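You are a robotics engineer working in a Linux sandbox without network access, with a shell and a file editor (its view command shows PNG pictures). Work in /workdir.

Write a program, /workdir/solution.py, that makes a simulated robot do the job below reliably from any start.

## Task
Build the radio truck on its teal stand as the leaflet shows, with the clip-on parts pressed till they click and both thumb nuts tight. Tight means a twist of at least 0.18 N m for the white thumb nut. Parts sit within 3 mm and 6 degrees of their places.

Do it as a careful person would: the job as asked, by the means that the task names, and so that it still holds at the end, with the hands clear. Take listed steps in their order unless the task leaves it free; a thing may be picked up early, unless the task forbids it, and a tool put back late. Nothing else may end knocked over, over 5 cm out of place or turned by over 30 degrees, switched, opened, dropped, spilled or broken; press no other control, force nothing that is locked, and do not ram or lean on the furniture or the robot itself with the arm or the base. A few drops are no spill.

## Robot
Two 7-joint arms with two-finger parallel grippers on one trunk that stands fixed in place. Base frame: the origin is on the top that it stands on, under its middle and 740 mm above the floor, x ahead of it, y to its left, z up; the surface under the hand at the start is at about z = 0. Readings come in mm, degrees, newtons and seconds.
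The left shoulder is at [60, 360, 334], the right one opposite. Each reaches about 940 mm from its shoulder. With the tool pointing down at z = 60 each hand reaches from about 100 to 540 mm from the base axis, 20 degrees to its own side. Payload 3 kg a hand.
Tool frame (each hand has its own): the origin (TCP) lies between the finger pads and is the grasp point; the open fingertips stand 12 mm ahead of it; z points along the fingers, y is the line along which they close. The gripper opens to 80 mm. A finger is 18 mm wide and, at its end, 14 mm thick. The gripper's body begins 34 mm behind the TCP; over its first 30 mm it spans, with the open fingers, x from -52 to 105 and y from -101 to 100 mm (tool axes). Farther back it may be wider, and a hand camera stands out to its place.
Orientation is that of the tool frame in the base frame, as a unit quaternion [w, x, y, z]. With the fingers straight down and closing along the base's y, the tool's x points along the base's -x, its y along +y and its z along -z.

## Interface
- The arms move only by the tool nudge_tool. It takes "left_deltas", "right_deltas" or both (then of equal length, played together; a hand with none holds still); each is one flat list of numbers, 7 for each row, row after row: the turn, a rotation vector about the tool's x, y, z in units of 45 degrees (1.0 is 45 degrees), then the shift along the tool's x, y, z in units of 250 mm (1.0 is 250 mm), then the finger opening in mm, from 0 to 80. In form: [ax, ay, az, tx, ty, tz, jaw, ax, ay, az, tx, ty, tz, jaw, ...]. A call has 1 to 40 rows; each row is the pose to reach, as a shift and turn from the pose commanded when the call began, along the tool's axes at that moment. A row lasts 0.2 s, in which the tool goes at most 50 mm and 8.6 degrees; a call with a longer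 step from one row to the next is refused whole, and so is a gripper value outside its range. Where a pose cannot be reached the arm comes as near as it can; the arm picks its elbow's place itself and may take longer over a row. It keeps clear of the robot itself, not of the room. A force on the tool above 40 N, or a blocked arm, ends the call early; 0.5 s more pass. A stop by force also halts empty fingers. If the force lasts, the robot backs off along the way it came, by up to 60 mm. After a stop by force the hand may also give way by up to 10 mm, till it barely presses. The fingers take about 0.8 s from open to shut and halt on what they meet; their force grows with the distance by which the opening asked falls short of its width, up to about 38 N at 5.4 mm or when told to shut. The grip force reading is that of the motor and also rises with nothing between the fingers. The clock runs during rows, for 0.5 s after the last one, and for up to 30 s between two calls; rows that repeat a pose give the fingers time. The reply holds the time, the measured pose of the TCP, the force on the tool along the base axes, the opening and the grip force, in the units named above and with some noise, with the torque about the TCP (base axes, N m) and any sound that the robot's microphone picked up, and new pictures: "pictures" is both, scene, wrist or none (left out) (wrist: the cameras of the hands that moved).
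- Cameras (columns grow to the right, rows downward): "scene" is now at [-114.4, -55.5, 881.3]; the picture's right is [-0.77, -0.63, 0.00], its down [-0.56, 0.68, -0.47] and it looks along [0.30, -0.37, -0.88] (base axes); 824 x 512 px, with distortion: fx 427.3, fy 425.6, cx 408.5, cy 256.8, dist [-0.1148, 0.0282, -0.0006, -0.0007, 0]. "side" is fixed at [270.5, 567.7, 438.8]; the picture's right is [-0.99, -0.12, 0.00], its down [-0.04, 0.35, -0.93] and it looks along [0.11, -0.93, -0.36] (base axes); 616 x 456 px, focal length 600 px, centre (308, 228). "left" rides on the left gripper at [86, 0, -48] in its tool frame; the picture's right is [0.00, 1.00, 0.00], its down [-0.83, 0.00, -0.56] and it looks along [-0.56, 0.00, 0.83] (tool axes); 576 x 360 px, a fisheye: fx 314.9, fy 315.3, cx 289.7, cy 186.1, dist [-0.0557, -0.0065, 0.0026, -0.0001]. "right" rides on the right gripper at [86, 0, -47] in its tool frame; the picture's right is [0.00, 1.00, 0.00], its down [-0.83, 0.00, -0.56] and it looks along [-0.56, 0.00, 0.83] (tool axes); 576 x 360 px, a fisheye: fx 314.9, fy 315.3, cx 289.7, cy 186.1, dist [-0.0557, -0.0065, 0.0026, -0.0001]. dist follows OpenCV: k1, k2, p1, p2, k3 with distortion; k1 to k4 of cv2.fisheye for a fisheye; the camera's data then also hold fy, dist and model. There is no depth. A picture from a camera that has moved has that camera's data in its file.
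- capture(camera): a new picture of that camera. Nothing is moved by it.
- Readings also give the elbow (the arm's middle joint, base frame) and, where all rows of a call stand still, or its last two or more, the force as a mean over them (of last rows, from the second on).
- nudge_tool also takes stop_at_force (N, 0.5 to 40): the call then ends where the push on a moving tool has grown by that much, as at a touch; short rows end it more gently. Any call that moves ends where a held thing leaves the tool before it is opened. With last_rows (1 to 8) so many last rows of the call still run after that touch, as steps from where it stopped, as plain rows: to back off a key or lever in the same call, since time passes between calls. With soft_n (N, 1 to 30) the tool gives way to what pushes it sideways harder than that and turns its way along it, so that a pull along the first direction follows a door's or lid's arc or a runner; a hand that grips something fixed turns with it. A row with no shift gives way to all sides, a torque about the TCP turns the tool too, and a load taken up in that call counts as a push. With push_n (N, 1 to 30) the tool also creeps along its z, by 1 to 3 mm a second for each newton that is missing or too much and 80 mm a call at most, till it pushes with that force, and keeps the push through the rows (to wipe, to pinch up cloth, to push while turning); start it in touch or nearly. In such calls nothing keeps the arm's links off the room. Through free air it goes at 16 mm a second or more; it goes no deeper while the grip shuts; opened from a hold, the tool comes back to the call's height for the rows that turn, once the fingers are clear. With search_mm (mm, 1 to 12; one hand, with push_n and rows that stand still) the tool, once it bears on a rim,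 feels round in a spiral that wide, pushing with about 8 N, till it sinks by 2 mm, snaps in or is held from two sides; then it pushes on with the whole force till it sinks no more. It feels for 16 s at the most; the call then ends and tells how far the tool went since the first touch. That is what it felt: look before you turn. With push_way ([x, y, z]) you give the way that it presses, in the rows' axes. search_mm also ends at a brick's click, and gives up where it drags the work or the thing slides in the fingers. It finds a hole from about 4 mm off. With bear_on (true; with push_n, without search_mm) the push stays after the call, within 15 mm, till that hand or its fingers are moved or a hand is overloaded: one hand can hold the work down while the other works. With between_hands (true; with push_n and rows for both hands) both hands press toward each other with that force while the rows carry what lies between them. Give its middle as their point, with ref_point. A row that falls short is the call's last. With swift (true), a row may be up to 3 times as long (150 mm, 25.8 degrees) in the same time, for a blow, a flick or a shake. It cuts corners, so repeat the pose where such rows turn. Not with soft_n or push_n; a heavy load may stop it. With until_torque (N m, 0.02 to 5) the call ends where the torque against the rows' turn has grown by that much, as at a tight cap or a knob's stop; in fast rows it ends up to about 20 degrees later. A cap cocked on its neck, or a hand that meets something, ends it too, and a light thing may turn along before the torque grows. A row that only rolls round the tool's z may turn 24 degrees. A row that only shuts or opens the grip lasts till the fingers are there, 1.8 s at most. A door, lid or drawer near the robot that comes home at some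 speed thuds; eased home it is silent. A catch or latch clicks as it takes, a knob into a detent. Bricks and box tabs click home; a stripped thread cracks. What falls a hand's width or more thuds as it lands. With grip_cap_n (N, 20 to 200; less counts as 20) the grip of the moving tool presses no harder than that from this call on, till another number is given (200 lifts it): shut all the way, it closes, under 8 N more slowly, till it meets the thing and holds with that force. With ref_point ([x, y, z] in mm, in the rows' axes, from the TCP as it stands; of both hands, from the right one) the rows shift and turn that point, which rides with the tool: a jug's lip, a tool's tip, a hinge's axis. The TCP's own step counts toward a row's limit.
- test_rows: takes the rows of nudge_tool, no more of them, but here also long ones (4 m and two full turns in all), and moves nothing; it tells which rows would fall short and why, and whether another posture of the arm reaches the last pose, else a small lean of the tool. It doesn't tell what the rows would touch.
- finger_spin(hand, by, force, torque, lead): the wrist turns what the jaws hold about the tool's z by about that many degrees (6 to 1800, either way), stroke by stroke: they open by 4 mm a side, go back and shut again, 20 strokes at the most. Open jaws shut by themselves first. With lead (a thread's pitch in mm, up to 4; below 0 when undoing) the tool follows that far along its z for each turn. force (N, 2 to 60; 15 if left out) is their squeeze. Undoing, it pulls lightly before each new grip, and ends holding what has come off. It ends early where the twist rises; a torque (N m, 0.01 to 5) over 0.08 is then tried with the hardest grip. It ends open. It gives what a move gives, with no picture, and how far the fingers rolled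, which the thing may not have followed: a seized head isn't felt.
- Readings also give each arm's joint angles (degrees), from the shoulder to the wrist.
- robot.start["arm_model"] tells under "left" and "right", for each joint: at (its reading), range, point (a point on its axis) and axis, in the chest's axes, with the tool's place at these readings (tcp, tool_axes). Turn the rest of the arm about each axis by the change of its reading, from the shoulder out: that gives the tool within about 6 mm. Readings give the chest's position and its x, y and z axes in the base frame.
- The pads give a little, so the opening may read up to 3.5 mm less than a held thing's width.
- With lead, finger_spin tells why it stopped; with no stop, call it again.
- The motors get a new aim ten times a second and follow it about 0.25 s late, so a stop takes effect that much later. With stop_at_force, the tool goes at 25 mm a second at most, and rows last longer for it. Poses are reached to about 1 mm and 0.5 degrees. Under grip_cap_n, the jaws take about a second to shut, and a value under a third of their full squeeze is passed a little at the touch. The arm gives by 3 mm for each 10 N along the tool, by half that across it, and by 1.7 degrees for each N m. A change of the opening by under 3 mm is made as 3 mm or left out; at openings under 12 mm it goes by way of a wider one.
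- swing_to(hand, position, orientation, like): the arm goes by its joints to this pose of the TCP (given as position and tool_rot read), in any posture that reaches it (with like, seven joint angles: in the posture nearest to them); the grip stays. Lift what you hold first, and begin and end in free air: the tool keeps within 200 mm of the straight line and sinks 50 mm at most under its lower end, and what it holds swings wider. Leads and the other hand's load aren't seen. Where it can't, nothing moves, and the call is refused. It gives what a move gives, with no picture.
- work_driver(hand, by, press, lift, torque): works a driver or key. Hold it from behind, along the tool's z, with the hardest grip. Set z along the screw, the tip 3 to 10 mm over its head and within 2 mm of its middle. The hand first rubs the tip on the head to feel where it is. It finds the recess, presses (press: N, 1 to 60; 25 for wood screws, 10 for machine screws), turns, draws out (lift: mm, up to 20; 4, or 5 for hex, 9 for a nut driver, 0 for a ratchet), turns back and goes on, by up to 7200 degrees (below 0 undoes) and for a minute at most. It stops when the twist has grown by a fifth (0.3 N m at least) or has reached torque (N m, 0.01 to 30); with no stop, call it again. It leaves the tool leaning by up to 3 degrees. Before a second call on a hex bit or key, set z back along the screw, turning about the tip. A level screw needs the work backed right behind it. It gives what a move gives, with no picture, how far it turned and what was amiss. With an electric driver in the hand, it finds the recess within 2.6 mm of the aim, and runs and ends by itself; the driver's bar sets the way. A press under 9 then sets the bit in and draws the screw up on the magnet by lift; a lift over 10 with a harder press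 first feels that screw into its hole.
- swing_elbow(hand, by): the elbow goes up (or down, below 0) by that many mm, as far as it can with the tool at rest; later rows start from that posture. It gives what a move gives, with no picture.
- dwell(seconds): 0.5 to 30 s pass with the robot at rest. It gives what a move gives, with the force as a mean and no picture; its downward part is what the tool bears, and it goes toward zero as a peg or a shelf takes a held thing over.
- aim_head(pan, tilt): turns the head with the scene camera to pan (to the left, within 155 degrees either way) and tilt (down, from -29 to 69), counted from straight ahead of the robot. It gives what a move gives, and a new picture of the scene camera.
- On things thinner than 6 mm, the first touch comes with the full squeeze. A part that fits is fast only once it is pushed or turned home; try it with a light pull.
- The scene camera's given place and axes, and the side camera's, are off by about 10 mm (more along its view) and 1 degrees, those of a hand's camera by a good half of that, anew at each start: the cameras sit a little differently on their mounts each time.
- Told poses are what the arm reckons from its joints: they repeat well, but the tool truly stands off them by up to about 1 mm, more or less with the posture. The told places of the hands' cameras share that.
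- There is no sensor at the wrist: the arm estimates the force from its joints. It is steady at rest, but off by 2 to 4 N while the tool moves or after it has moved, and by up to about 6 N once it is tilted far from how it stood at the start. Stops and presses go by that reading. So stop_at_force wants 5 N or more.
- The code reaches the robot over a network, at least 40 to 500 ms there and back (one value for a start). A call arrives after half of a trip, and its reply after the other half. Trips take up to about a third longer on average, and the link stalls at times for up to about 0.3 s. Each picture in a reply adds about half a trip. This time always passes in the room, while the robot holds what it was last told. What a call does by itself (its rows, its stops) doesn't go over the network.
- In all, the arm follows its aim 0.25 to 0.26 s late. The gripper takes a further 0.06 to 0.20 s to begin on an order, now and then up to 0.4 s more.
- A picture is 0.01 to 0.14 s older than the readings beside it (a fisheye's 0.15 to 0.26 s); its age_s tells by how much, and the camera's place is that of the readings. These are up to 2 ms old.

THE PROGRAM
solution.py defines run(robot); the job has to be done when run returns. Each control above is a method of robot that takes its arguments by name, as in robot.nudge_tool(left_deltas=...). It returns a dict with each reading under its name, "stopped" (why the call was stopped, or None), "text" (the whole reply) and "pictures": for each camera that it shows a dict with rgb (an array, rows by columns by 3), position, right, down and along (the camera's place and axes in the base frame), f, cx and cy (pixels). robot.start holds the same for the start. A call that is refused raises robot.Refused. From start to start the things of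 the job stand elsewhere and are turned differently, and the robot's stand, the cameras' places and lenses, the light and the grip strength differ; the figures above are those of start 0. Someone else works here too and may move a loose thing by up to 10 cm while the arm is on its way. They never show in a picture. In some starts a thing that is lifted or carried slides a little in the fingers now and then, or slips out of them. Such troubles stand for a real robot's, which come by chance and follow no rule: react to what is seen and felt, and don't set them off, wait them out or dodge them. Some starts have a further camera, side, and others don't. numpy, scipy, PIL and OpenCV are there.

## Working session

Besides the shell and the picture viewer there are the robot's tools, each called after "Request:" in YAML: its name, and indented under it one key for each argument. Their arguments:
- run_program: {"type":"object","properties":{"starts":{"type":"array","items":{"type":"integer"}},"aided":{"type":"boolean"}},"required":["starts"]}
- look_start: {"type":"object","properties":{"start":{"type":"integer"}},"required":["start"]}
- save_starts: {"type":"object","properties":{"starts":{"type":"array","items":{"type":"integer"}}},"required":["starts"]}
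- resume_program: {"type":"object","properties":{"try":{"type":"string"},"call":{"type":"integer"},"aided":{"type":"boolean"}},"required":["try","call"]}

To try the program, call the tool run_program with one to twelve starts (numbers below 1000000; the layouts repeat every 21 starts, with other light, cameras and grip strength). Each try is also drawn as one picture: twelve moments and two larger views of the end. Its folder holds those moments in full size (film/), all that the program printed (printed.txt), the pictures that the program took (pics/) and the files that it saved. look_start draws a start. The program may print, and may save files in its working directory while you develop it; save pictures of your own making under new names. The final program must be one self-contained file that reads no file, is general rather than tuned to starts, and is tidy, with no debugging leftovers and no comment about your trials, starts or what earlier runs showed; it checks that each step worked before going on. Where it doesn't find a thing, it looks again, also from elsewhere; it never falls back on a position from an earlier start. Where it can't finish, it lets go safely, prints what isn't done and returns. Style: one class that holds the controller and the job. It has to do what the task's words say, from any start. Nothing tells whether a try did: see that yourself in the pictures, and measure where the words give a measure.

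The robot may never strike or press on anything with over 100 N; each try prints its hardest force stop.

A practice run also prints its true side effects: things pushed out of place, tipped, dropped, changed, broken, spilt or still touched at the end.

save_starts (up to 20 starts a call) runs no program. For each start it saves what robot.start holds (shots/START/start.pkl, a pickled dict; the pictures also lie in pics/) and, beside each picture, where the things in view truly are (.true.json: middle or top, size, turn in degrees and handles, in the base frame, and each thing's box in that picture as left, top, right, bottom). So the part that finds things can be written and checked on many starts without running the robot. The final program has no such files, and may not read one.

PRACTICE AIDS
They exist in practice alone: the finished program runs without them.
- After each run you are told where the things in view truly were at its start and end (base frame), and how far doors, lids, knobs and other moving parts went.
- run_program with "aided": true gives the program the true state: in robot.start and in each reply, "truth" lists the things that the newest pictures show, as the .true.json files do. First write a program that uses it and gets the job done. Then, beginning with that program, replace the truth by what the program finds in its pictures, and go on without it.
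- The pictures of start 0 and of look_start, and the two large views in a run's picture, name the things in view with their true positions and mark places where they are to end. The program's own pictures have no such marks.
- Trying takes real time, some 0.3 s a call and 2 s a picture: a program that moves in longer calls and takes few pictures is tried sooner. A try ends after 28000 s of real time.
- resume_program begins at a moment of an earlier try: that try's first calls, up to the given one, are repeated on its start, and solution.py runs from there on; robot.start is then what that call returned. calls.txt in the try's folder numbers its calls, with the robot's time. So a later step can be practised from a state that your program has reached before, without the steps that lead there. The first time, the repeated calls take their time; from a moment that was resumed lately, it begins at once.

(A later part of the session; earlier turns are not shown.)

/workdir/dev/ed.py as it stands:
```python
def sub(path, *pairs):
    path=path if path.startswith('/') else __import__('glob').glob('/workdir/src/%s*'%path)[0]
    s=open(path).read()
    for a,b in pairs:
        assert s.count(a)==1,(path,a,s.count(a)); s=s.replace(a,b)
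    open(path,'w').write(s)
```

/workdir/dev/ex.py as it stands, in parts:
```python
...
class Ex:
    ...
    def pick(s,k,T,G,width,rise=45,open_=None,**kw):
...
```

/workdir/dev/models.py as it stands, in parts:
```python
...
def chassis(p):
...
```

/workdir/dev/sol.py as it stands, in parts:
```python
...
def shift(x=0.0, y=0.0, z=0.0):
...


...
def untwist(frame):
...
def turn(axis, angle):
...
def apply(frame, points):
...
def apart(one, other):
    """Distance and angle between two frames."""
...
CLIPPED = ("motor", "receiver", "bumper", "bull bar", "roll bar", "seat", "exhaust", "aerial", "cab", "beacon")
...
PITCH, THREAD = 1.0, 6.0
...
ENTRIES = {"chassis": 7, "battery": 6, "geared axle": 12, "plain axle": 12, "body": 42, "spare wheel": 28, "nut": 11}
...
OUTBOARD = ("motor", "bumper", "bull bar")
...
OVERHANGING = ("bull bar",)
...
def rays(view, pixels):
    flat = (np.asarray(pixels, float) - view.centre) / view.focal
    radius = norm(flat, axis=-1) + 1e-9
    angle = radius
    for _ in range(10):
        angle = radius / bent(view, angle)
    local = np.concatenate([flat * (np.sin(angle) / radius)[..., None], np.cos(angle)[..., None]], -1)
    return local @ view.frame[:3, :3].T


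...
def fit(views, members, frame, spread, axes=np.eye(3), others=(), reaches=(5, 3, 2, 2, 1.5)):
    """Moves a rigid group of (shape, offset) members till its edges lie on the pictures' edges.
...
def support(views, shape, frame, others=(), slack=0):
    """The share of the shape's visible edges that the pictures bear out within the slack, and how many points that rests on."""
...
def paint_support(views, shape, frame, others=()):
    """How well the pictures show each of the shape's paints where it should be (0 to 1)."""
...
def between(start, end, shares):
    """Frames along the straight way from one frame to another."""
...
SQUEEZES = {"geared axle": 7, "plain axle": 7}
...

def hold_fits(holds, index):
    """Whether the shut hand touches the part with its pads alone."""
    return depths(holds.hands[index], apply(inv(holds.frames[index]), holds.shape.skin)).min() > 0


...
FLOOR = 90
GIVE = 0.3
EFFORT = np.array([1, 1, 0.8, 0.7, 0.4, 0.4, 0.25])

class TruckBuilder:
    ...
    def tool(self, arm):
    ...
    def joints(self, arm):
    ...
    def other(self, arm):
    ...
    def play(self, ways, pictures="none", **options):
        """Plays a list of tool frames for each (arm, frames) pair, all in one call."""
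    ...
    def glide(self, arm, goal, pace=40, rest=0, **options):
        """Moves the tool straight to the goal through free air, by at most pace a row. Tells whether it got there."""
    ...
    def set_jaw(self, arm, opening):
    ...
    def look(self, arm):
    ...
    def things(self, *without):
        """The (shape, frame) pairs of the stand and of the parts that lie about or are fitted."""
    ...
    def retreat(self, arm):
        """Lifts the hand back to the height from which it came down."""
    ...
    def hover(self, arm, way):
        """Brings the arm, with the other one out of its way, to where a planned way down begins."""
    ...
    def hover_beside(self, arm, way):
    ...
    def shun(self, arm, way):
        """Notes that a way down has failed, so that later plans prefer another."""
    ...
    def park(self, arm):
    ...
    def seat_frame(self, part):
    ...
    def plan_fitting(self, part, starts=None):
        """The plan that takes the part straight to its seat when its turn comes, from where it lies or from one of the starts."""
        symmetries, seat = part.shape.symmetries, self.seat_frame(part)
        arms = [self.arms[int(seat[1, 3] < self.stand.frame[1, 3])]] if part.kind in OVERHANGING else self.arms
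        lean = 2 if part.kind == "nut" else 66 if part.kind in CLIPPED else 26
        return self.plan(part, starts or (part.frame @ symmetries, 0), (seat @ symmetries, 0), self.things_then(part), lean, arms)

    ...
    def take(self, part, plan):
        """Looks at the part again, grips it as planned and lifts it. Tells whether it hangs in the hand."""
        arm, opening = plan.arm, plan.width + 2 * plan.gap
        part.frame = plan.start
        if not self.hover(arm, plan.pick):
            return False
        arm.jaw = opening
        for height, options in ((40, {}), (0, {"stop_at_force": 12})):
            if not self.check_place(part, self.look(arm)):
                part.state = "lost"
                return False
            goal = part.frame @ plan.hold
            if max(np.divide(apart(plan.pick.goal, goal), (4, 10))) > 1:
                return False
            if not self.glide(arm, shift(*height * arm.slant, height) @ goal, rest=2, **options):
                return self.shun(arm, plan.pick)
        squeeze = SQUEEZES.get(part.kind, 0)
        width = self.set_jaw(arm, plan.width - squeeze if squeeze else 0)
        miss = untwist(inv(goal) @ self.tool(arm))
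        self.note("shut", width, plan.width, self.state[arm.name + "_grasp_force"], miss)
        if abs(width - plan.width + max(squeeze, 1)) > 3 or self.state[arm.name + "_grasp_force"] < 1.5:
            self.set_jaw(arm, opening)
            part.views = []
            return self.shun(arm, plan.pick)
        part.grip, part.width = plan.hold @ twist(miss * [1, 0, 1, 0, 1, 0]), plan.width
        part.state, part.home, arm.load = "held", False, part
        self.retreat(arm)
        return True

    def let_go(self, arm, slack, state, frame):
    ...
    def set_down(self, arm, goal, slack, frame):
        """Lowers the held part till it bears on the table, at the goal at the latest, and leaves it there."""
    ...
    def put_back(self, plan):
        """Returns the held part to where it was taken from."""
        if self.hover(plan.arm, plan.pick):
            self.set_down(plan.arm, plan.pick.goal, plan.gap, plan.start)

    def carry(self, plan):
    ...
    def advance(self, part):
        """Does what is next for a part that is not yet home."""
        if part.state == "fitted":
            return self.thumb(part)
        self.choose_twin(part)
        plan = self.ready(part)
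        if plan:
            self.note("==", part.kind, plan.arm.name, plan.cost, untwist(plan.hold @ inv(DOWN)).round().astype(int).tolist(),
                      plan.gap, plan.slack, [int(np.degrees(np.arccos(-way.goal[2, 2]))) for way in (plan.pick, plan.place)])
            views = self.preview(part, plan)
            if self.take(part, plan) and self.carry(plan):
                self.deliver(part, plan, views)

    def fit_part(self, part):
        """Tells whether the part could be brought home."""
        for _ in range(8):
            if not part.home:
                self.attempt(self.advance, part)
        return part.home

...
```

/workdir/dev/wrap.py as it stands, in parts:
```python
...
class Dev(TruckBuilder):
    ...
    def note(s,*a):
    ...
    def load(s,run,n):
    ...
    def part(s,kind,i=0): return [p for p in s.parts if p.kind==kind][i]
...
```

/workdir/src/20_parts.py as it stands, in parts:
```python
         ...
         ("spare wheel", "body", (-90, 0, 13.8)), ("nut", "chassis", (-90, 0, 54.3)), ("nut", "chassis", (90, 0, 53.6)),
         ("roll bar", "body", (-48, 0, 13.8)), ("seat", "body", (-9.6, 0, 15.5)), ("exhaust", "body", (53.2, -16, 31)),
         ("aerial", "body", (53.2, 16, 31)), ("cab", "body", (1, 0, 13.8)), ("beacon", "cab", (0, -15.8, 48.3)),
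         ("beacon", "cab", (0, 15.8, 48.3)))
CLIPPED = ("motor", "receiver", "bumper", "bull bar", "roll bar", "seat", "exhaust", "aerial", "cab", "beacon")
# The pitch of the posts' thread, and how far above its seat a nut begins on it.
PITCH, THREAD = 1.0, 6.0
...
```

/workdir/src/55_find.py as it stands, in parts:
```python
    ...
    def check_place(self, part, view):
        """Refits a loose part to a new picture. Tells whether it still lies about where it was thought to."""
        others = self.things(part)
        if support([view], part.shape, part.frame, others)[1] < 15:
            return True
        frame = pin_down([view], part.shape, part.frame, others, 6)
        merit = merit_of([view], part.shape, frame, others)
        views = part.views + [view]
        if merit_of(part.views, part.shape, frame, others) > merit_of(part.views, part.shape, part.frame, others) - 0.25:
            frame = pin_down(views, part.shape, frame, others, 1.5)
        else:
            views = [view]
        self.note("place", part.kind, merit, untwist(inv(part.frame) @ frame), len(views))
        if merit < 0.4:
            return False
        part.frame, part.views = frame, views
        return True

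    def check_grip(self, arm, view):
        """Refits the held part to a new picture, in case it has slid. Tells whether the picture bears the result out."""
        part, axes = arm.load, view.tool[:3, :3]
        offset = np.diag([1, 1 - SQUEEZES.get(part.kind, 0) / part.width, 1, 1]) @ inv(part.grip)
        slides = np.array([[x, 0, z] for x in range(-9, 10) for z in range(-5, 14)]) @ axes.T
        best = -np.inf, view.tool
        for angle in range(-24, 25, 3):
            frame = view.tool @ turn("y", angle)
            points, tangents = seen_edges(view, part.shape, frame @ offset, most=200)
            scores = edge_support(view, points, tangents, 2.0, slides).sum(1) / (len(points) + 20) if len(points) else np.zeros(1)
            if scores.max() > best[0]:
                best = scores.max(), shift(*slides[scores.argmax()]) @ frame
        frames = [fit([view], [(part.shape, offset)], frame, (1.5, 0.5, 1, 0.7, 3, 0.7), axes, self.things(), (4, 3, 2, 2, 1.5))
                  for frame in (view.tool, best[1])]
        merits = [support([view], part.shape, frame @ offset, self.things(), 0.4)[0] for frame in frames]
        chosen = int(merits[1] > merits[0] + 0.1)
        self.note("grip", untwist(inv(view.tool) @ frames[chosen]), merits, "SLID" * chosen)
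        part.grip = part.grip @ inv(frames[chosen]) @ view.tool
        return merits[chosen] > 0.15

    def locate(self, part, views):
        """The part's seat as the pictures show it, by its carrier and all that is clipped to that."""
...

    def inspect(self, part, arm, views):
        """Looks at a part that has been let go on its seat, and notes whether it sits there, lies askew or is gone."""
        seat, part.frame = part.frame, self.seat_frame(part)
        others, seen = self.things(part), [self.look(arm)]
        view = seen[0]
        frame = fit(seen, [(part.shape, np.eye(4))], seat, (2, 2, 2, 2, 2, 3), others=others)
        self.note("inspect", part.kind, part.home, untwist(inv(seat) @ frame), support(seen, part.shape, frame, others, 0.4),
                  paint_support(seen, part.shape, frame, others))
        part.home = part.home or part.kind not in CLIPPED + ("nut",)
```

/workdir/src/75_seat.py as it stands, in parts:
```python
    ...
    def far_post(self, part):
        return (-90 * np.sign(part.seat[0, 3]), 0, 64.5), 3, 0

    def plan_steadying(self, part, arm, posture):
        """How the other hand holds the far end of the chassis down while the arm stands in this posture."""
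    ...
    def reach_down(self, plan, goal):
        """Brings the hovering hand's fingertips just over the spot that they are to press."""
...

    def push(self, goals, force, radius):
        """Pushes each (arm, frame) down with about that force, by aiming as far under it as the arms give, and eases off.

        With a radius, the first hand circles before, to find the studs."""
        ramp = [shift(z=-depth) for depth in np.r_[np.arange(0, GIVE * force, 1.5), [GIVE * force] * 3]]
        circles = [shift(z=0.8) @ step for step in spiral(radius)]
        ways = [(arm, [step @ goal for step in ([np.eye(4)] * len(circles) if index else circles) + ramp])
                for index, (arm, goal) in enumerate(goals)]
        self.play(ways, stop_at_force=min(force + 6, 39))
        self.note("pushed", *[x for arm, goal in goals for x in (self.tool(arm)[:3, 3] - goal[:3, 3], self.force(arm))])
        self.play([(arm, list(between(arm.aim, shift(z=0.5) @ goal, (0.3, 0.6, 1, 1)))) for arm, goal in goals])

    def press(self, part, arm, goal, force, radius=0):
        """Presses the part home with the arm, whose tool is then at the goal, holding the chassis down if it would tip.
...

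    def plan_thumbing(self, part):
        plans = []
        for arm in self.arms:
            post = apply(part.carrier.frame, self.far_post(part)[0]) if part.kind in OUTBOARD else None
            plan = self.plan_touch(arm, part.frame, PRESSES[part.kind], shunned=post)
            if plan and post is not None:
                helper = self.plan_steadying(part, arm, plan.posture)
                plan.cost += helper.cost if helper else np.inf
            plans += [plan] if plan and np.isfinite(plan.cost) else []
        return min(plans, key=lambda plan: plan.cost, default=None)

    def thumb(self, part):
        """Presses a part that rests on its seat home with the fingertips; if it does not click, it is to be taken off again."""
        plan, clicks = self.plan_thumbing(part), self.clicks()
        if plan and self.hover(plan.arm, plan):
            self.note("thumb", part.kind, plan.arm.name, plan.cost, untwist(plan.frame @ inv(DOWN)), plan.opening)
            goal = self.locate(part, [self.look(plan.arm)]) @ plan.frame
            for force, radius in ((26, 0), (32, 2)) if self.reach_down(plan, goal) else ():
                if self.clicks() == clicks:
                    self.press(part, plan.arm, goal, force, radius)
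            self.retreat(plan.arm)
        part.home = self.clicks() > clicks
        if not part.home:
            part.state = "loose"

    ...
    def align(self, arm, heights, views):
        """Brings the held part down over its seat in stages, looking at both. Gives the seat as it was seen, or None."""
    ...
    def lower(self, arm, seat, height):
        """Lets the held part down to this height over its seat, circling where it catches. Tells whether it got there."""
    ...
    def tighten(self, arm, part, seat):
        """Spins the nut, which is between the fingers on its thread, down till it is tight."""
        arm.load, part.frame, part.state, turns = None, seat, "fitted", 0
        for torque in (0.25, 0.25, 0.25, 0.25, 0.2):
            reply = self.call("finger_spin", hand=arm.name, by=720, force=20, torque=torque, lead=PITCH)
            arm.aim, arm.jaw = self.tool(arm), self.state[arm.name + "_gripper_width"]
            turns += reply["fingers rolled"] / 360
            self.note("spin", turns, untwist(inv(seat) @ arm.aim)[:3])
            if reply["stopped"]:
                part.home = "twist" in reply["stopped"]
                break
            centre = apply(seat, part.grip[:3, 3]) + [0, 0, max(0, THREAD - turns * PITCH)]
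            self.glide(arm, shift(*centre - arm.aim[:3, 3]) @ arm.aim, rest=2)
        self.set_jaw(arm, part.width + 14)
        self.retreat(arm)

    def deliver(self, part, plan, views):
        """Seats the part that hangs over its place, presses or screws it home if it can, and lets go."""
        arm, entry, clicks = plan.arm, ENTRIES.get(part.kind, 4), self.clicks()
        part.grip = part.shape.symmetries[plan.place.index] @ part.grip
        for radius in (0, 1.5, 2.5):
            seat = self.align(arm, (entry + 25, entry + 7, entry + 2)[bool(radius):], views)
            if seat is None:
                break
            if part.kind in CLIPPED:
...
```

View /workdir/m1.png

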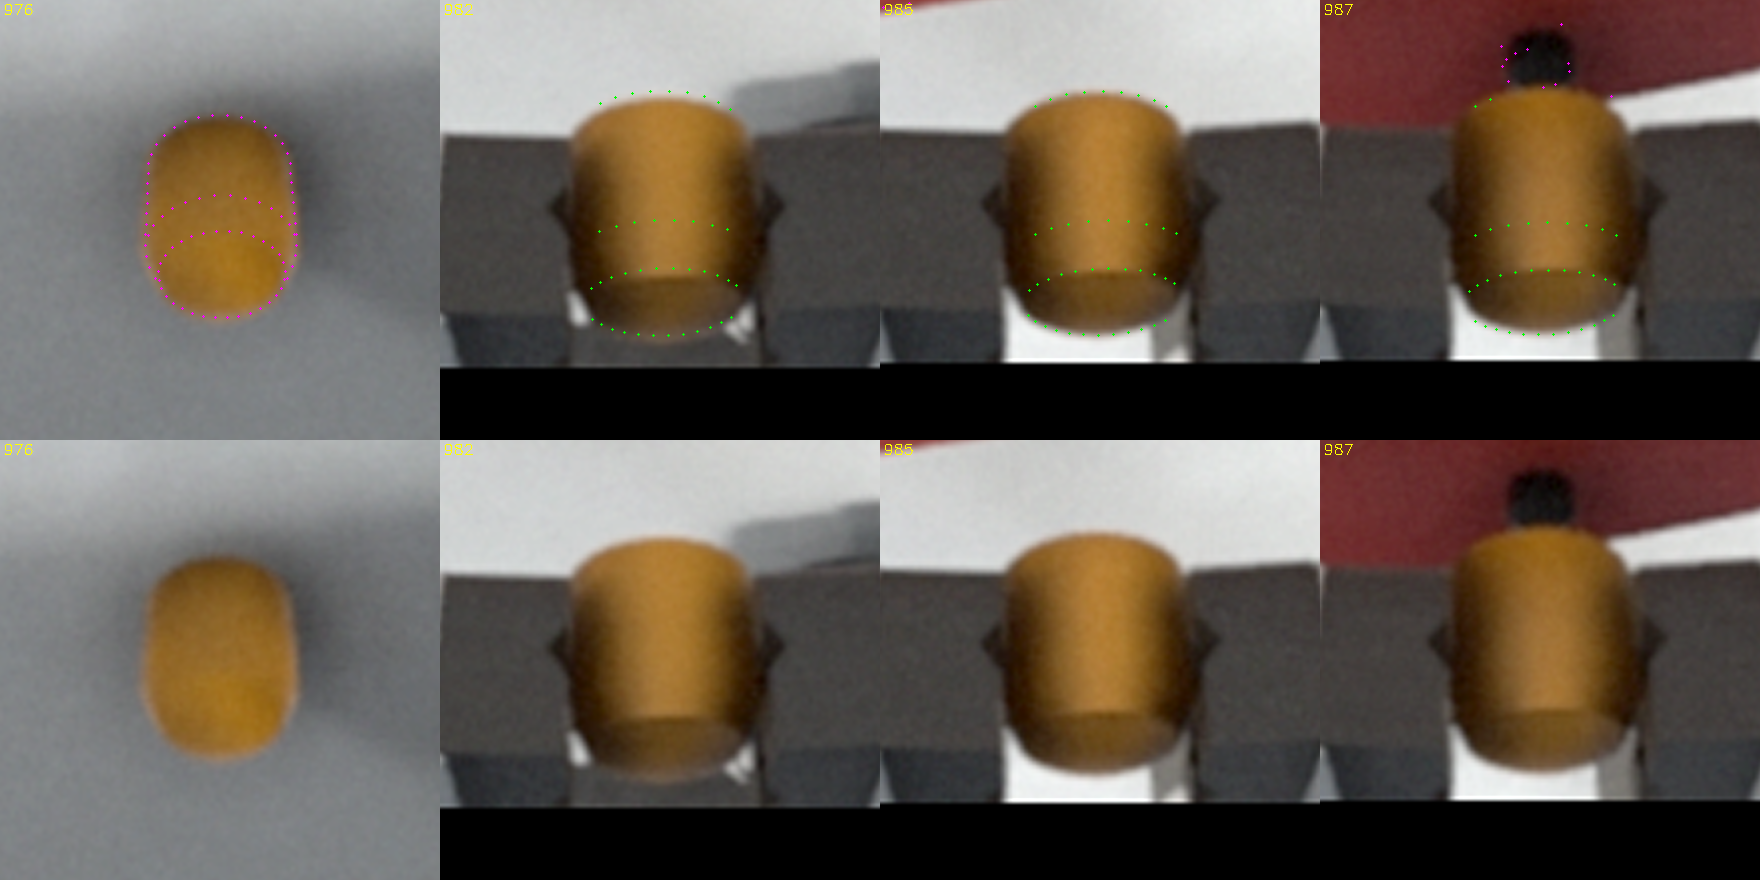

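```bash
cd /workdir && cp -r src /tmp/src_ctx7 && python3 - <<'E'
import sys,re; sys.path.insert(0,'dev')
from ed import sub
sub('20_',('''("roll bar", "body", (-48, 0, 13.8)), ("seat", "body", (-9.6, 0, 15.5)), ("exhaust", "body", (53.2, -16, 31)),
         ("aerial", "body", (53.2, 16, 31)), ("cab", "body", (1, 0, 13.8)), ("beacon", "cab", (0, -15.8, 48.3)),
         ("beacon", "cab", (0, 15.8, 48.3)))''','''("roll bar", "body", (-48, 0, 14.2)), ("seat", "body", (-9.6, 0, 17)), ("exhaust", "body", (53.2, -16, 31.3)),
         ("aerial", "body", (53.2, 16, 31.3)), ("cab", "body", (1, 0, 13.8)), ("beacon", "cab", (0, -15.8, 48.5)),
         ("beacon", "cab", (0, 15.8, 48.5)))'''),
 ('''# The pitch of the posts' thread''','''# How high a part stands over its seat while it rests on top of the studs.
STUD = 3.7
# The pitch of the posts' thread'''))
sub('50_',('GIVE = 0.3\n',''))
sub('45_',('''def hold_fits(''','''def give(frame, force):
    """How far beyond the frame the tool has to aim to push down with that force; the arm is softest along the tool."""
    return 0.18 * force * ([0, 0, -1] - frame[2, 2] * frame[:3, 2])


def peck_places():
    """Level shifts that cover the doubt about where the studs are, from the middle out and now and then back there."""
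    def ring(radius, first, step):
        return [radius * turn("z", angle)[:3, 0] for angle in range(first, 360, step)]

    middle = [np.zeros(3)]
    return middle + ring(1.6, 0, 120) + middle + ring(1.6, 60, 120) + ring(2.8, 30, 60) + ring(3.2, 0, 60) + middle


def hold_fits('''))
sub('60_',('if part.kind in OVERHANGING else self.arms','if part.kind in OUTBOARD else self.arms'))
sub('55_',('''            if scores.max() > best[0]:
                best = scores.max(), shift(*slides[scores.argmax()]) @ frame
''','''            scores = scores * (1 - abs(angle) / 100 - norm(slides * [2, 2, 1], axis=1) / 100)
            if scores.max() > best[0]:
                best = scores.max(), shift(*slides[scores.argmax()]) @ frame
'''),
('''        part.frame, part.views = frame, views
        return True
''','''        part.frame, part.views = min(frame @ part.shape.symmetries, key=lambda each: apart(each, part.frame)[1]), views
        return True
'''))
s=open('src/55_find.py').read()
s=s[:s.index('    def inspect(')]+'''    def inspect(self, part, arm):
        """Looks at a part that has been let go on its seat. If it is not to be seen there, it counts as lost."""
        seat, part.frame = part.frame, self.seat_frame(part)
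        others, views = self.things(part), [self.look(arm)]
        frame = fit(views, [(part.shape, np.eye(4))], seat, (2, 2, 2, 2, 2, 3), others=others)
        self.note("inspect", part.kind, part.home, untwist(inv(seat) @ frame), support(views, part.shape, frame, others, 0.4),
                  paint_support(views, part.shape, frame, others))
        part.home = part.home or part.kind not in CLIPPED + ("nut",)
'''
open('src/55_find.py','w').write(s)
sub('70_',('''            if max(np.divide(apart(plan.pick.goal, goal), (4, 10))) > 1:
''','''            if max(np.divide(apart(plan.pick.goal, goal), (4, 12))) > 1:
                self.note("replan", apart(plan.pick.goal, goal))
'''),
('''        """Returns the held part to where it was taken from."""
        if self.hover(plan.arm, plan.pick):
            self.set_down(plan.arm, plan.pick.goal, plan.gap, plan.start)
''','''        """Returns the held part to where it was taken from or, if no way leads there, to whatever lies under the hand."""
        arm = plan.arm
        self.note("put back")
        if any(self.hover(arm, plan.pick) for _ in range(3)):
            return self.set_down(arm, plan.pick.goal, plan.gap, plan.start)
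        frame, arm.top = arm.aim @ inv(arm.load.grip), arm.aim[2, 3]
        self.glide(arm, shift(z=-apply(frame, arm.load.shape.corners)[:, 2].min()) @ arm.aim, pace=10, stop_at_force=8)
        return self.let_go(arm, plan.gap, "lost", arm.aim @ inv(arm.load.grip))
'''))
s=open('src/75_seat.py').read()
a,b=s.index('    def push('),s.index('    def plan_thumbing(')
s=s[:a]+'''    def steady(self, part, arm):
        """Rests the other hand on the far post if pressing the part would tip the chassis.

        Gives the (arm, frame) pairs that are to push along with the arm, or None if the other hand can't get there."""
        if part.kind not in OUTBOARD:
            return []
        plan = self.plan_steadying(part, arm, self.joints(arm))
        self.note("steady", plan and plan.cost)
        if plan and self.hover_beside(plan.arm, plan) and self.reach_down(plan, plan.goal):
            return [(plan.arm, plan.goal)]
        return None

    def push(self, hands, force):
        """Pushes each (arm, frame) down with about that force, and eases off."""
        shares = np.r_[np.linspace(0.15, 1, 7), 1, 1]
        self.play([(arm, [shift(*share * give(goal, force)) @ goal for share in shares]) for arm, goal in hands],
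                  stop_at_force=min(force + 8, 39))
        self.note("pushed", *[x for arm, goal in hands for x in (self.tool(arm)[:3, 3] - goal[:3, 3], self.force(arm)[2])])
        self.play([(arm, list(between(arm.aim, shift(z=0.5) @ goal, (0.3, 0.6, 1, 1)))) for arm, goal in hands])

    def peck(self, arm, goal, helpers):
        """Lifts the held part off the studs and winds it lightly down toward the goal. Gives how far above that it bears."""
        shares = np.r_[np.arange(1, 15) / 14, 1, 1]
        heights = np.r_[7, 7, 7, 7, 4.7 - 4.5 * shares]
        circles = np.r_[np.zeros(4), 0.8 * (1 - shares ** 2) * np.exp(16j * shares)]
        frames = [shift(step.real, step.imag, height) @ goal for step, height in zip(circles, heights)]
        frames[:2] = [shift(z=goal[2, 3] + 7 - arm.aim[2, 3]) @ arm.aim] * 2
        along = [(helper, [shift(z=0.35 * (min(height, 5) - 3)) @ rest for height in heights]) for helper, rest in helpers]
        self.play([(arm, frames)] + along, stop_at_force=22)
        return self.tool(arm)[2, 3] - goal[2, 3]

    def clip(self, part, arm, goal, again):
        """Feels for the studs with the held part till it sinks onto them, and presses it on. Tells whether it was pressed.

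        The first time, the expected height of the studs is trusted; again, only what is felt."""
        clicks, helpers, top = self.clicks(), self.steady(part, arm), -np.inf if again else STUD
        if helpers is not None or part.kind not in OVERHANGING:
            heights = []
            for place in peck_places():
                height = self.peck(arm, shift(*place) @ goal, helpers or [])
                top = max(top, height)
                heights.append(height)
                if height < top - 1.4 or self.clicks() > clicks:
                    break
            self.note("pecks", heights, "at", place @ goal[:3, :3], (self.tool(arm)[:3, 3] - goal[:3, 3]) * [1, 1, 0] @ goal[:3, :3])
        if helpers is not None:
            self.push([(arm, shift(*self.tool(arm)[:3, 3] - goal[:3, 3]) @ goal)] + helpers, 30 if again else 24)
        self.park(self.other(arm))
        part.home = self.clicks() > clicks
        return helpers is not None

'''+s[b:]
open('src/75_seat.py','w').write(s)
sub('75_',('0, 64.5), 3, 0','0, 65.2), 3, 0'),
('''            for force, radius in ((26, 0), (32, 2)) if self.reach_down(plan, goal) else ():
                if self.clicks() == clicks:
                    self.press(part, plan.arm, goal, force, radius)
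            self.retreat(plan.arm)
''','''            helpers = self.steady(part, plan.arm) if self.reach_down(plan, goal) else None
            for force in (24, 32):
                if helpers is not None and self.clicks() == clicks:
                    self.push([(plan.arm, goal)] + helpers, force)
            self.park(self.other(plan.arm))
            self.retreat(plan.arm)
'''),
('''        arm.load, part.frame, part.state, turns = None, seat, "fitted", 0
        for torque in''','''        arm.load, part.frame, part.state, turns = None, seat, "fitted", 0
        rise = arm.aim[2, 3] - (seat @ part.grip)[2, 3]
        for torque in'''),
('max(0, THREAD - turns * PITCH)','max(0, rise - turns * PITCH)'))
s=open('src/75_seat.py').read()
s=s[:s.index('    def deliver(')]+'''    def retighten(self, part):
        """Takes hold of a nut that is on its post but not yet tight, and spins it on."""
        plan = self.plan_fitting(part)
        if plan and self.hover(plan.arm, plan.place):
            seat, part.grip = self.locate(part, [self.look(plan.arm)]), inv(part.frame) @ plan.place.goal
            self.set_jaw(plan.arm, plan.width + 14)
            if self.glide(plan.arm, shift(z=1.5) @ seat @ part.grip, rest=2, stop_at_force=10):
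                self.tighten(plan.arm, part, seat)
                self.inspect(part, plan.arm)

    def deliver(self, part, plan, views):
        """Seats the part that hangs over its place, presses or screws it home if it can, and lets go."""
        arm, entry = plan.arm, ENTRIES.get(part.kind, 4)
        part.grip = part.shape.symmetries[plan.place.index] @ part.grip
        for again in (False, True, True):
            seat = self.align(arm, (entry + 25, entry + 7, entry + 3)[again:], views)
            if seat is None:
                break
            if part.kind in CLIPPED:
                pressed = self.clip(part, arm, seat @ part.grip, again)
                seated = part.home or (part.kind not in OVERHANGING and (again or not pressed))
                if not (pressed or seated):
                    break
            else:
                seated = self.lower(arm, seat, THREAD if part.kind == "nut" else 2 if part.kind in SQUEEZES else 0)
            if seated:
                if part.kind == "nut":
                    self.tighten(arm, part, seat)
                else:
                    self.let_go(arm, plan.slack, "fitted", seat)
                return self.inspect(part, arm)
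            self.glide(arm, shift(z=entry + 12) @ seat @ part.grip, pace=6)
        self.shun(arm, plan.place)
        return self.put_back(plan)
'''
open('src/75_seat.py','w').write(s)
sub('80_',('            return self.thumb(part)\n','            return self.retighten(part) if part.kind == "nut" else self.thumb(part)\n'),
 ('for _ in range(8):','for _ in range(10):'))
E
./build.sh; cat dev/t_all.py; cat dev/fake.py | head -70; cat dev/off.py
```

```text
from t_plan import *
def setup2(n):
    b=setup(n); loose=b.parts; b.parts=[]; rng=np.random.default_rng(n)
    for kind,carrier,place in STEPS:
        c=next(p for p in b.parts+[b.stand] if p.kind==carrier); q=next((q for q in loose if q.kind==kind and q.state=='loose'),None)
        p=Record(kind=kind,shape=b.kit[kind],carrier=c,seat=shift(*place),state='lost',step=len(b.parts))
        if q: q.state='x'; p.frame,p.state=q.frame,'loose'
        b.parts.append(p)
    for p in b.parts:
        while p.state=='lost':
            T=shift(rng.uniform(100,b.stand.frame[0,3]+150),b.stand.frame[1,3]+rng.uniform(-380,300))@turn('z',rng.uniform(0,360)); P=apply(T,p.shape.skin[::10])
            if min(cdist(P[:,:2],apply(f,s.skin[::10])[:,:2]).min() for s,f in b.things())>25 and depths(b.mounts,P).min()>40: p.frame,p.state=T,'loose'
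    return b
def sim(n,stop=None):
    b=setup2(n); out=[]; t0=time.time()
    def move(p,pl): out.append('>%s:%s%.1f/%.1f'%(p.kind[:4],pl.arm.name[0],pl.cost,pl.after)); p.frame=pl.rest
    b.move=move; b.clear_site(); out.append('(%.0fs)'%(time.time()-t0))
    for p in b.parts:
        if p.kind==stop: return b,p
        t=time.time(); pl=b.ready(p)
        if not pl or pl.cost>2.6 or time.time()-t>25: out.append('%s=%s'%(p.kind[:5].upper(),'%s%.1f'%(pl.arm.name[0],pl.cost) if pl else 'XX')+('(%.0fs)'%(time.time()-t) if time.time()-t>25 else ''))
        if not pl: pickle.dump([(q.frame,q.state) for q in b.parts],open(f'/tmp/fail{n}_{[q is p for q in b.parts].index(True)}.pkl','wb'))
        p.frame,p.state=b.seat_frame(p),'fitted'
    print(n,b.stand.frame[:2,3],'%.0fs'%(time.time()-t0),' '.join(out),flush=True)
if __name__=='__main__':
  for n in map(int,sys.argv[1:]): sim(n)
"kinematic stand-in for the robot, for checking the planners offline"
from sol import *
import pickle
np.set_printoptions(suppress=True,precision=2,linewidth=200)
class Fake:
    class Refused(Exception): pass
    def __init__(s,n):
        s.start=pickle.load(open(f'/workdir/shots/{n}/start.pkl','rb')); s.ch={h:make_chain(s.start,h) for h in('left','right')}
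        s.q={h:np.array(s.start[h+'_joint angles'],float) for h in s.ch}; s.w={h:80. for h in s.ch}; s.log=[]
    def reply(s):
        r={'stopped':None,'text':'','pictures':s.start['pictures']}
        for h in s.ch:
            T=tool_of(s.ch[h],s.q[h])[0]; r[h+'_position']=T[:3,3]; r[h+'_tool_rot']=np.roll(Rotation.from_matrix(T[:3,:3]).as_quat(),1); r[h+'_joint angles']=s.q[h]; r[h+'_gripper_width']=s.w[h]; r[h+'_contact_force']=[0,0,0]
        return r
    def swing_to(s,hand,position,orientation,like): s.q[hand]=np.array(like); s.log.append('S'); return s.reply()
    def nudge_tool(s,**k):
        for h in s.ch:
            if h+'_deltas' in k:
                rows=np.reshape(k[h+'_deltas'],(-1,7)); T=tool_of(s.ch[h],s.q[h])[0]
                s.q[h]=follow(s.ch[h],s.q[h],[T@twist(np.r_[r[3:6]*250,r[:3]*45]) for r in rows])[0][-1]; s.w[h]=rows[-1,6]
        s.log.append('P' if k['pictures']!='none' else 'n'); return s.reply()
from wrap import *
from fake import Fake
def offline(run,n,start=None):
    d=glob.glob(f'/workdir/runs/{run}*')[0]; b=Dev(Fake((start if start is not None else int(d.split('start')[-1]))%21)); b.load(run,n)
    for a in b.arms: b.robot.q[a.name]=PARK.copy()
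    b.state.update(b.robot.reply()); return b
def why(b,part,targets,around=None,there=None,lean=180,tag=''):
    h=b.holds[part.kind]; starts=part.frame@part.shape.symmetries; picks,places=starts[:,None]@h.frames,targets[:,None]@h.frames
    ex=np.where(-places[...,2,2]<np.cos(np.radians(lean)),np.inf,0)
    bd=h.costs+tilt_costs(picks).min(0)+(tilt_costs(places)+ex).min(0); g=np.flatnonzero(np.isfinite(bd))
    sp=lambda F:np.vstack([F[:,:2,3]-part.shape.radius-30,F[:,:2,3]+part.shape.radius+30])
    A=make_relief(b.things(part) if around is None else around,b.fixtures,sp(starts)); B=make_relief(b.things(part) if there is None else there,b.fixtures,sp(targets))
    g=np.random.default_rng(0).permutation(g)[:max(60,2400//len(picks))]
    t,_=room_costs(A,picks[:,g],h.widths[g],TAKING); l,_=room_costs(B,places[:,g],h.widths[g],LEAVING); f=np.array([hold_fits(h,i) for i in g])
    ft,fl=np.isfinite(t).any(0)&f,np.isfinite(l).any(0)&f; s=''
    for a in b.arms:
        s+=' %s pick %d place %d'%(a.name,sum(b.approach(a,picks[:,g[i]],t[:,i],(part.shape,inv(h.frames[g[i]])),PARK) is not None for i in np.flatnonzero(ft)[:20]),sum(b.approach(a,places[:,g[i]],l[:,i],(part.shape,inv(h.frames[g[i]])),PARK) is not None for i in np.flatnonzero(fl)[:20]))
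    print(tag,part.kind,part.frame[:3,3].round(),'n',len(g),'take',ft.sum(),'leave',fl.sum(),'all',(ft&fl).sum(),s,flush=True)
```

Request:
run_program:
  starts: [1,2,0,8]
  aided: true

```text
start 1: the program ran to its end; ended at 3143 s after 1332 calls; force stops 1, the hardest at 40 N; side effects: none; picture: runs/052_start1/film.png
truly, at the start (base frame, mm): truck chassis middle [195.0, -251.0, 33.0], turned 110.0 degrees; truck battery middle [469.0, 296.0, 9.0], turned -65.0 degrees; plain axle middle [124.0, 156.0, 27.0], turned -150.0 degrees; geared axle middle [359.0, 279.0, 27.0], turned -130.0 degrees; truck body middle [342.0, -358.0, 18.0], turned 83.0 degrees; spare wheel middle [403.0, 153.0, 9.0], turned -148.0 degrees; truck motor middle [425.0, 62.0, 10.0], turned 23.0 degrees; radio receiver middle [214.0, 17.0, 8.0], turned 114.0 degrees; truck bumper middle [328.0, -166.0, 7.0], turned -1.0 degrees; bull bar middle [434.0, -66.0, 13.0], turned -112.0 degrees; white thumb nut middle [402.0, -2.0, 7.0], turned 54.0 degrees; white thumb nut middle [182.0, -33.0, 7.0], turned -31.0 degrees; truck seat middle [243.0, -70.0, 17.0], turned -95.0 degrees; roll bar middle [219.0, 302.0, 6.0], turned 157.0 degrees; truck aerial middle [469.0, 158.0, 46.0], turned -107.0 degrees; exhaust stack middle [295.0, 126.0, 7.0], turned 124.0 degrees
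truly, at the end (base frame, mm): truck chassis middle [325.0, 0.0, 67.0], turned -90.0 degrees; truck battery middle [469.0, 296.0, 9.0], turned -65.0 degrees; plain axle middle [124.0, 156.0, 27.0], turned -150.0 degrees; geared axle middle [359.0, 279.0, 27.0], turned -130.0 degrees; truck body middle [342.0, -358.0, 18.0], turned 83.0 degrees; spare wheel middle [235.0, 203.0, 9.0], turned 106.0 degrees; truck motor middle [328.0, 44.0, 53.0], turned -90.0 degrees; radio receiver middle [309.0, 203.0, 8.0], turned 60.0 degrees; truck bumper middle [446.0, -7.0, 7.0], turned -180.0 degrees; bull bar middle [415.0, -428.0, 13.0], turned 30.0 degrees; white thumb nut middle [490.0, -442.0, 7.0], turned -35.0 degrees; white thumb nut middle [182.0, -33.0, 7.0], turned -31.0 degrees; truck seat middle [430.0, -173.0, 17.0], turned 150.0 degrees; roll bar middle [219.0, 302.0, 6.0], turned 157.0 degrees; truck aerial middle [469.0, 158.0, 46.0], turned -107.0 degrees; exhaust stack middle [383.0, -204.0, 7.0], turned -120.0 degrees
/workdir/dev/sol.py:711: RuntimeWarning: overflow encountered in multiply
  return cv2.distanceTransform(1 - mask, cv2.DIST_L2, 3) * CELL <= margin
Not fitted: motor, battery, receiver, geared axle, plain axle, bumper, bull bar, body, spare wheel, nut, nut, roll bar, seat, exhaust, aerial, cab, beacon, beacon
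calls 1331 1827 s cpu 604 MB 1269

start 2: the program ran to its end; ended at 1496 s after 595 calls; force stops 0; side effects: none; picture: runs/052_start2/film.png
truly, at the start (base frame, mm): truck chassis middle [126.0, -189.0, 33.0], turned 5.0 degrees; truck battery middle [526.0, -225.0, 9.0], turned 148.0 degrees; plain axle middle [311.0, 117.0, 28.0], turned -99.0 degrees; geared axle middle [242.0, 260.0, 27.0], turned 122.0 degrees; truck body middle [424.0, -343.0, 18.0], turned 0.0 degrees; spare wheel middle [465.0, 85.0, 9.0], turned 72.0 degrees; truck motor middle [427.0, -35.0, 10.0], turned 27.0 degrees; radio receiver middle [398.0, -188.0, 8.0], turned -156.0 degrees; truck bumper middle [458.0, -137.0, 7.0], turned 147.0 degrees; bull bar middle [457.0, -266.0, 13.0], turned -177.0 degrees; white thumb nut middle [461.0, 17.0, 7.0], turned -81.0 degrees; white thumb nut middle [193.0, -30.0, 7.0], turned 180.0 degrees; truck seat middle [332.0, -238.0, 17.0], turned 17.0 degrees; roll bar middle [449.0, 278.0, 6.0], turned -80.0 degrees; truck aerial middle [363.0, 211.0, 46.0], turned -54.0 degrees; exhaust stack middle [276.0, -9.0, 7.0], turned 168.0 degrees
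truly, at the end (base frame, mm): truck chassis middle [325.0, 0.0, 67.0], turned -90.0 degrees; truck battery middle [325.0, 10.0, 51.0], turned -90.0 degrees; plain axle middle [325.0, -71.0, 53.0], turned 89.0 degrees; geared axle middle [325.0, 72.0, 53.0], turned -90.0 degrees; truck body middle [325.0, 1.0, 74.0], turned -91.0 degrees; spare wheel middle [326.0, 90.0, 79.0], turned 89.0 degrees; truck motor middle [328.0, 58.0, 52.0], turned -92.0 degrees; radio receiver middle [325.0, -37.0, 50.0], turned 90.0 degrees; truck bumper middle [325.0, 115.0, 49.0], turned -90.0 degrees; bull bar middle [324.0, -114.0, 62.0], turned -90.0 degrees; white thumb nut middle [325.0, 90.0, 95.0], turned -153.0 degrees; white thumb nut middle [324.0, -90.0, 95.0], turned -87.0 degrees; truck seat middle [332.0, -238.0, 17.0], turned 17.0 degrees; roll bar middle [460.0, 107.0, 6.0], turned -10.0 degrees; truck aerial middle [363.0, 211.0, 46.0], turned -54.0 degrees; exhaust stack middle [276.0, -9.0, 7.0], turned 168.0 degrees
The roll bar slipped out of the fingers.
/workdir/dev/sol.py:711: RuntimeWarning: overflow encountered in multiply
  return cv2.distanceTransform(1 - mask, cv2.DIST_L2, 3) * CELL <= margin
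Not fitted: roll bar, seat, exhaust, aerial, cab, beacon, beacon
calls 595 1149 s cpu 335 MB 746

start 0: the program ran to its end; ended at 3992 s after 1958 calls; force stops 0; side effects: none; picture: runs/052_start0/film.png
truly, at the start (base frame, mm): truck chassis middle [148.0, -654.0, 33.0], turned 62.0 degrees; truck battery middle [476.0, -225.0, 9.0], turned 69.0 degrees; plain axle middle [259.0, -236.0, 28.0], turned 0.0 degrees; geared axle middle [355.0, -148.0, 27.0], turned -10.0 degrees; truck body middle [342.0, -565.0, 18.0], turned -103.0 degrees; spare wheel middle [494.0, 17.0, 9.0], turned 78.0 degrees; truck motor middle [412.0, -339.0, 10.0], turned 166.0 degrees; radio receiver middle [279.0, -414.0, 8.0], turned -80.0 degrees; truck bumper middle [398.0, -400.0, 7.0], turned 92.0 degrees; bull bar middle [620.0, -656.0, 13.0], turned -31.0 degrees; white thumb nut middle [200.0, -397.0, 7.0], turned 59.0 degrees; white thumb nut middle [465.0, -383.0, 7.0], turned -6.0 degrees; truck seat middle [534.0, -621.0, 17.0], turned -95.0 degrees; roll bar middle [397.0, -16.0, 6.0], turned -97.0 degrees; truck aerial middle [433.0, -158.0, 46.0], turned -67.0 degrees; exhaust stack middle [230.0, -150.0, 7.0], turned 173.0 degrees
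truly, at the end (base frame, mm): truck chassis middle [388.0, -247.0, 37.0], turned -32.0 degrees; truck battery middle [378.0, -244.0, 21.0], turned 148.0 degrees; plain axle middle [447.0, -288.0, 28.0], turned 149.0 degrees; geared axle middle [316.0, -203.0, 32.0], turned -38.0 degrees; truck body middle [368.0, -367.0, 36.0], turned -94.0 degrees; spare wheel middle [324.0, -209.0, 56.0], turned -142.0 degrees; truck motor middle [339.0, -216.0, 22.0], turned -32.0 degrees; radio receiver middle [417.0, -269.0, 21.0], turned -32.0 degrees; truck bumper middle [289.0, -189.0, 19.0], turned -32.0 degrees; bull bar middle [484.0, -308.0, 32.0], turned -32.0 degrees; white thumb nut middle [412.0, -199.0, 7.0], turned 105.0 degrees; white thumb nut middle [466.0, -435.0, 7.0], turned -22.0 degrees; truck seat middle [534.0, -621.0, 17.0], turned -95.0 degrees; roll bar middle [397.0, -16.0, 6.0], turned -97.0 degrees; truck aerial middle [235.0, -38.0, 46.0], turned -69.0 degrees; exhaust stack middle [415.0, -547.0, 7.0], turned 1.0 degrees
The plain axle slipped out of the fingers.
/workdir/dev/sol.py:711: RuntimeWarning: overflow encountered in multiply
  return cv2.distanceTransform(1 - mask, cv2.DIST_L2, 3) * CELL <= margin
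The bumper slipped out of the fingers.
Not fitted: nut, nut, roll bar, seat, exhaust, aerial, cab, beacon, beacon
calls 1949 2379 s cpu 719 MB 748

start 8: the program ran to its end; ended at 658 s after 267 calls; force stops 0; side effects: none; picture: runs/052_start8/film.png
truly, at the start (base frame, mm): truck chassis middle [230.0, -303.0, 33.0], turned -91.0 degrees; truck battery middle [180.0, -58.0, 9.0], turned 21.0 degrees; plain axle middle [39.0, 136.0, 27.0], turned -71.0 degrees; geared axle middle [401.0, 226.0, 27.0], turned 156.0 degrees; truck body middle [304.0, -407.0, 18.0], turned 90.0 degrees; spare wheel middle [519.0, 288.0, 9.0], turned 65.0 degrees; truck motor middle [145.0, 105.0, 10.0], turned -139.0 degrees; radio receiver middle [397.0, 111.0, 8.0], turned -123.0 degrees; truck bumper middle [304.0, -118.0, 7.0], turned 73.0 degrees; bull bar middle [372.0, -266.0, 13.0], turned -172.0 degrees; white thumb nut middle [164.0, -286.0, 7.0], turned 40.0 degrees; white thumb nut middle [73.0, -109.0, 7.0], turned -24.0 degrees; truck seat middle [435.0, -303.0, 17.0], turned 48.0 degrees; roll bar middle [285.0, 166.0, 6.0], turned 140.0 degrees; truck aerial middle [480.0, 65.0, 46.0], turned -84.0 degrees; exhaust stack middle [404.0, -26.0, 7.0], turned 56.0 degrees
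truly, at the end (base frame, mm): truck chassis middle [325.0, 0.0, 67.0], turned -90.0 degrees; truck battery middle [180.0, -58.0, 9.0], turned 21.0 degrees; plain axle middle [39.0, 136.0, 27.0], turned -71.0 degrees; geared axle middle [401.0, 226.0, 27.0], turned 156.0 degrees; truck body middle [304.0, -407.0, 18.0], turned 90.0 degrees; spare wheel middle [519.0, 288.0, 9.0], turned 65.0 degrees; truck motor middle [147.0, 106.0, 10.0], turned -138.0 degrees; radio receiver middle [430.0, -235.0, 8.0], turned 120.0 degrees; truck bumper middle [191.0, -130.0, 7.0], turned 90.0 degrees; bull bar middle [445.0, -414.0, 13.0], turned 0.0 degrees; white thumb nut middle [164.0, -286.0, 7.0], turned 40.0 degrees; white thumb nut middle [73.0, -109.0, 7.0], turned -24.0 degrees; truck seat middle [435.0, -303.0, 17.0], turned 48.0 degrees; roll bar middle [237.0, 232.0, 6.0], turned 30.0 degrees; truck aerial middle [480.0, 65.0, 46.0], turned -84.0 degrees; exhaust stack middle [400.0, -355.0, 7.0], turned 90.0 degrees
The motor slipped out of the fingers.
/workdir/dev/sol.py:711: RuntimeWarning: overflow encountered in multiply
  return cv2.distanceTransform(1 - mask, cv2.DIST_L2, 3) * CELL <= margin
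arm, stop, measure(line)[1].min() > 35) or abs(self.joints(arm) - stop).max() > 25:
           ~~~~~~~~^^^^^^^^^^^^^^^^^^^^^^^^^^^^^^^^^^^^^^^^
  File "/workdir/dev/sol.py", line 1328, in hop
    if self.play([(arm, chosen[first:first + 20])])["stopped"]:
       ~~~~~~~~~^^^^^^^^^^^^^^^^^^^^^^^^^^^^^^^^^^^
  File "/workdir/dev/sol.py", line 1202, in play
    reply = self.call("nudge_tool", pictures=pictures, **options)
  File "/workdir/dev/wrap.py", line 27, in call
    try: r=super().call(control,**k)
           ~~~~~~~~~~~~^^^^^^^^^^^^^
  File "/workdir/dev/sol.py", line 1173, in call
    reply = getattr(self.robot, control)(**arguments)
           ~~~~~~~~~~~~^^
Refused: row 1 steps farther than a row can; nothing moved

calls 266 446 s cpu 111 MB 753
```

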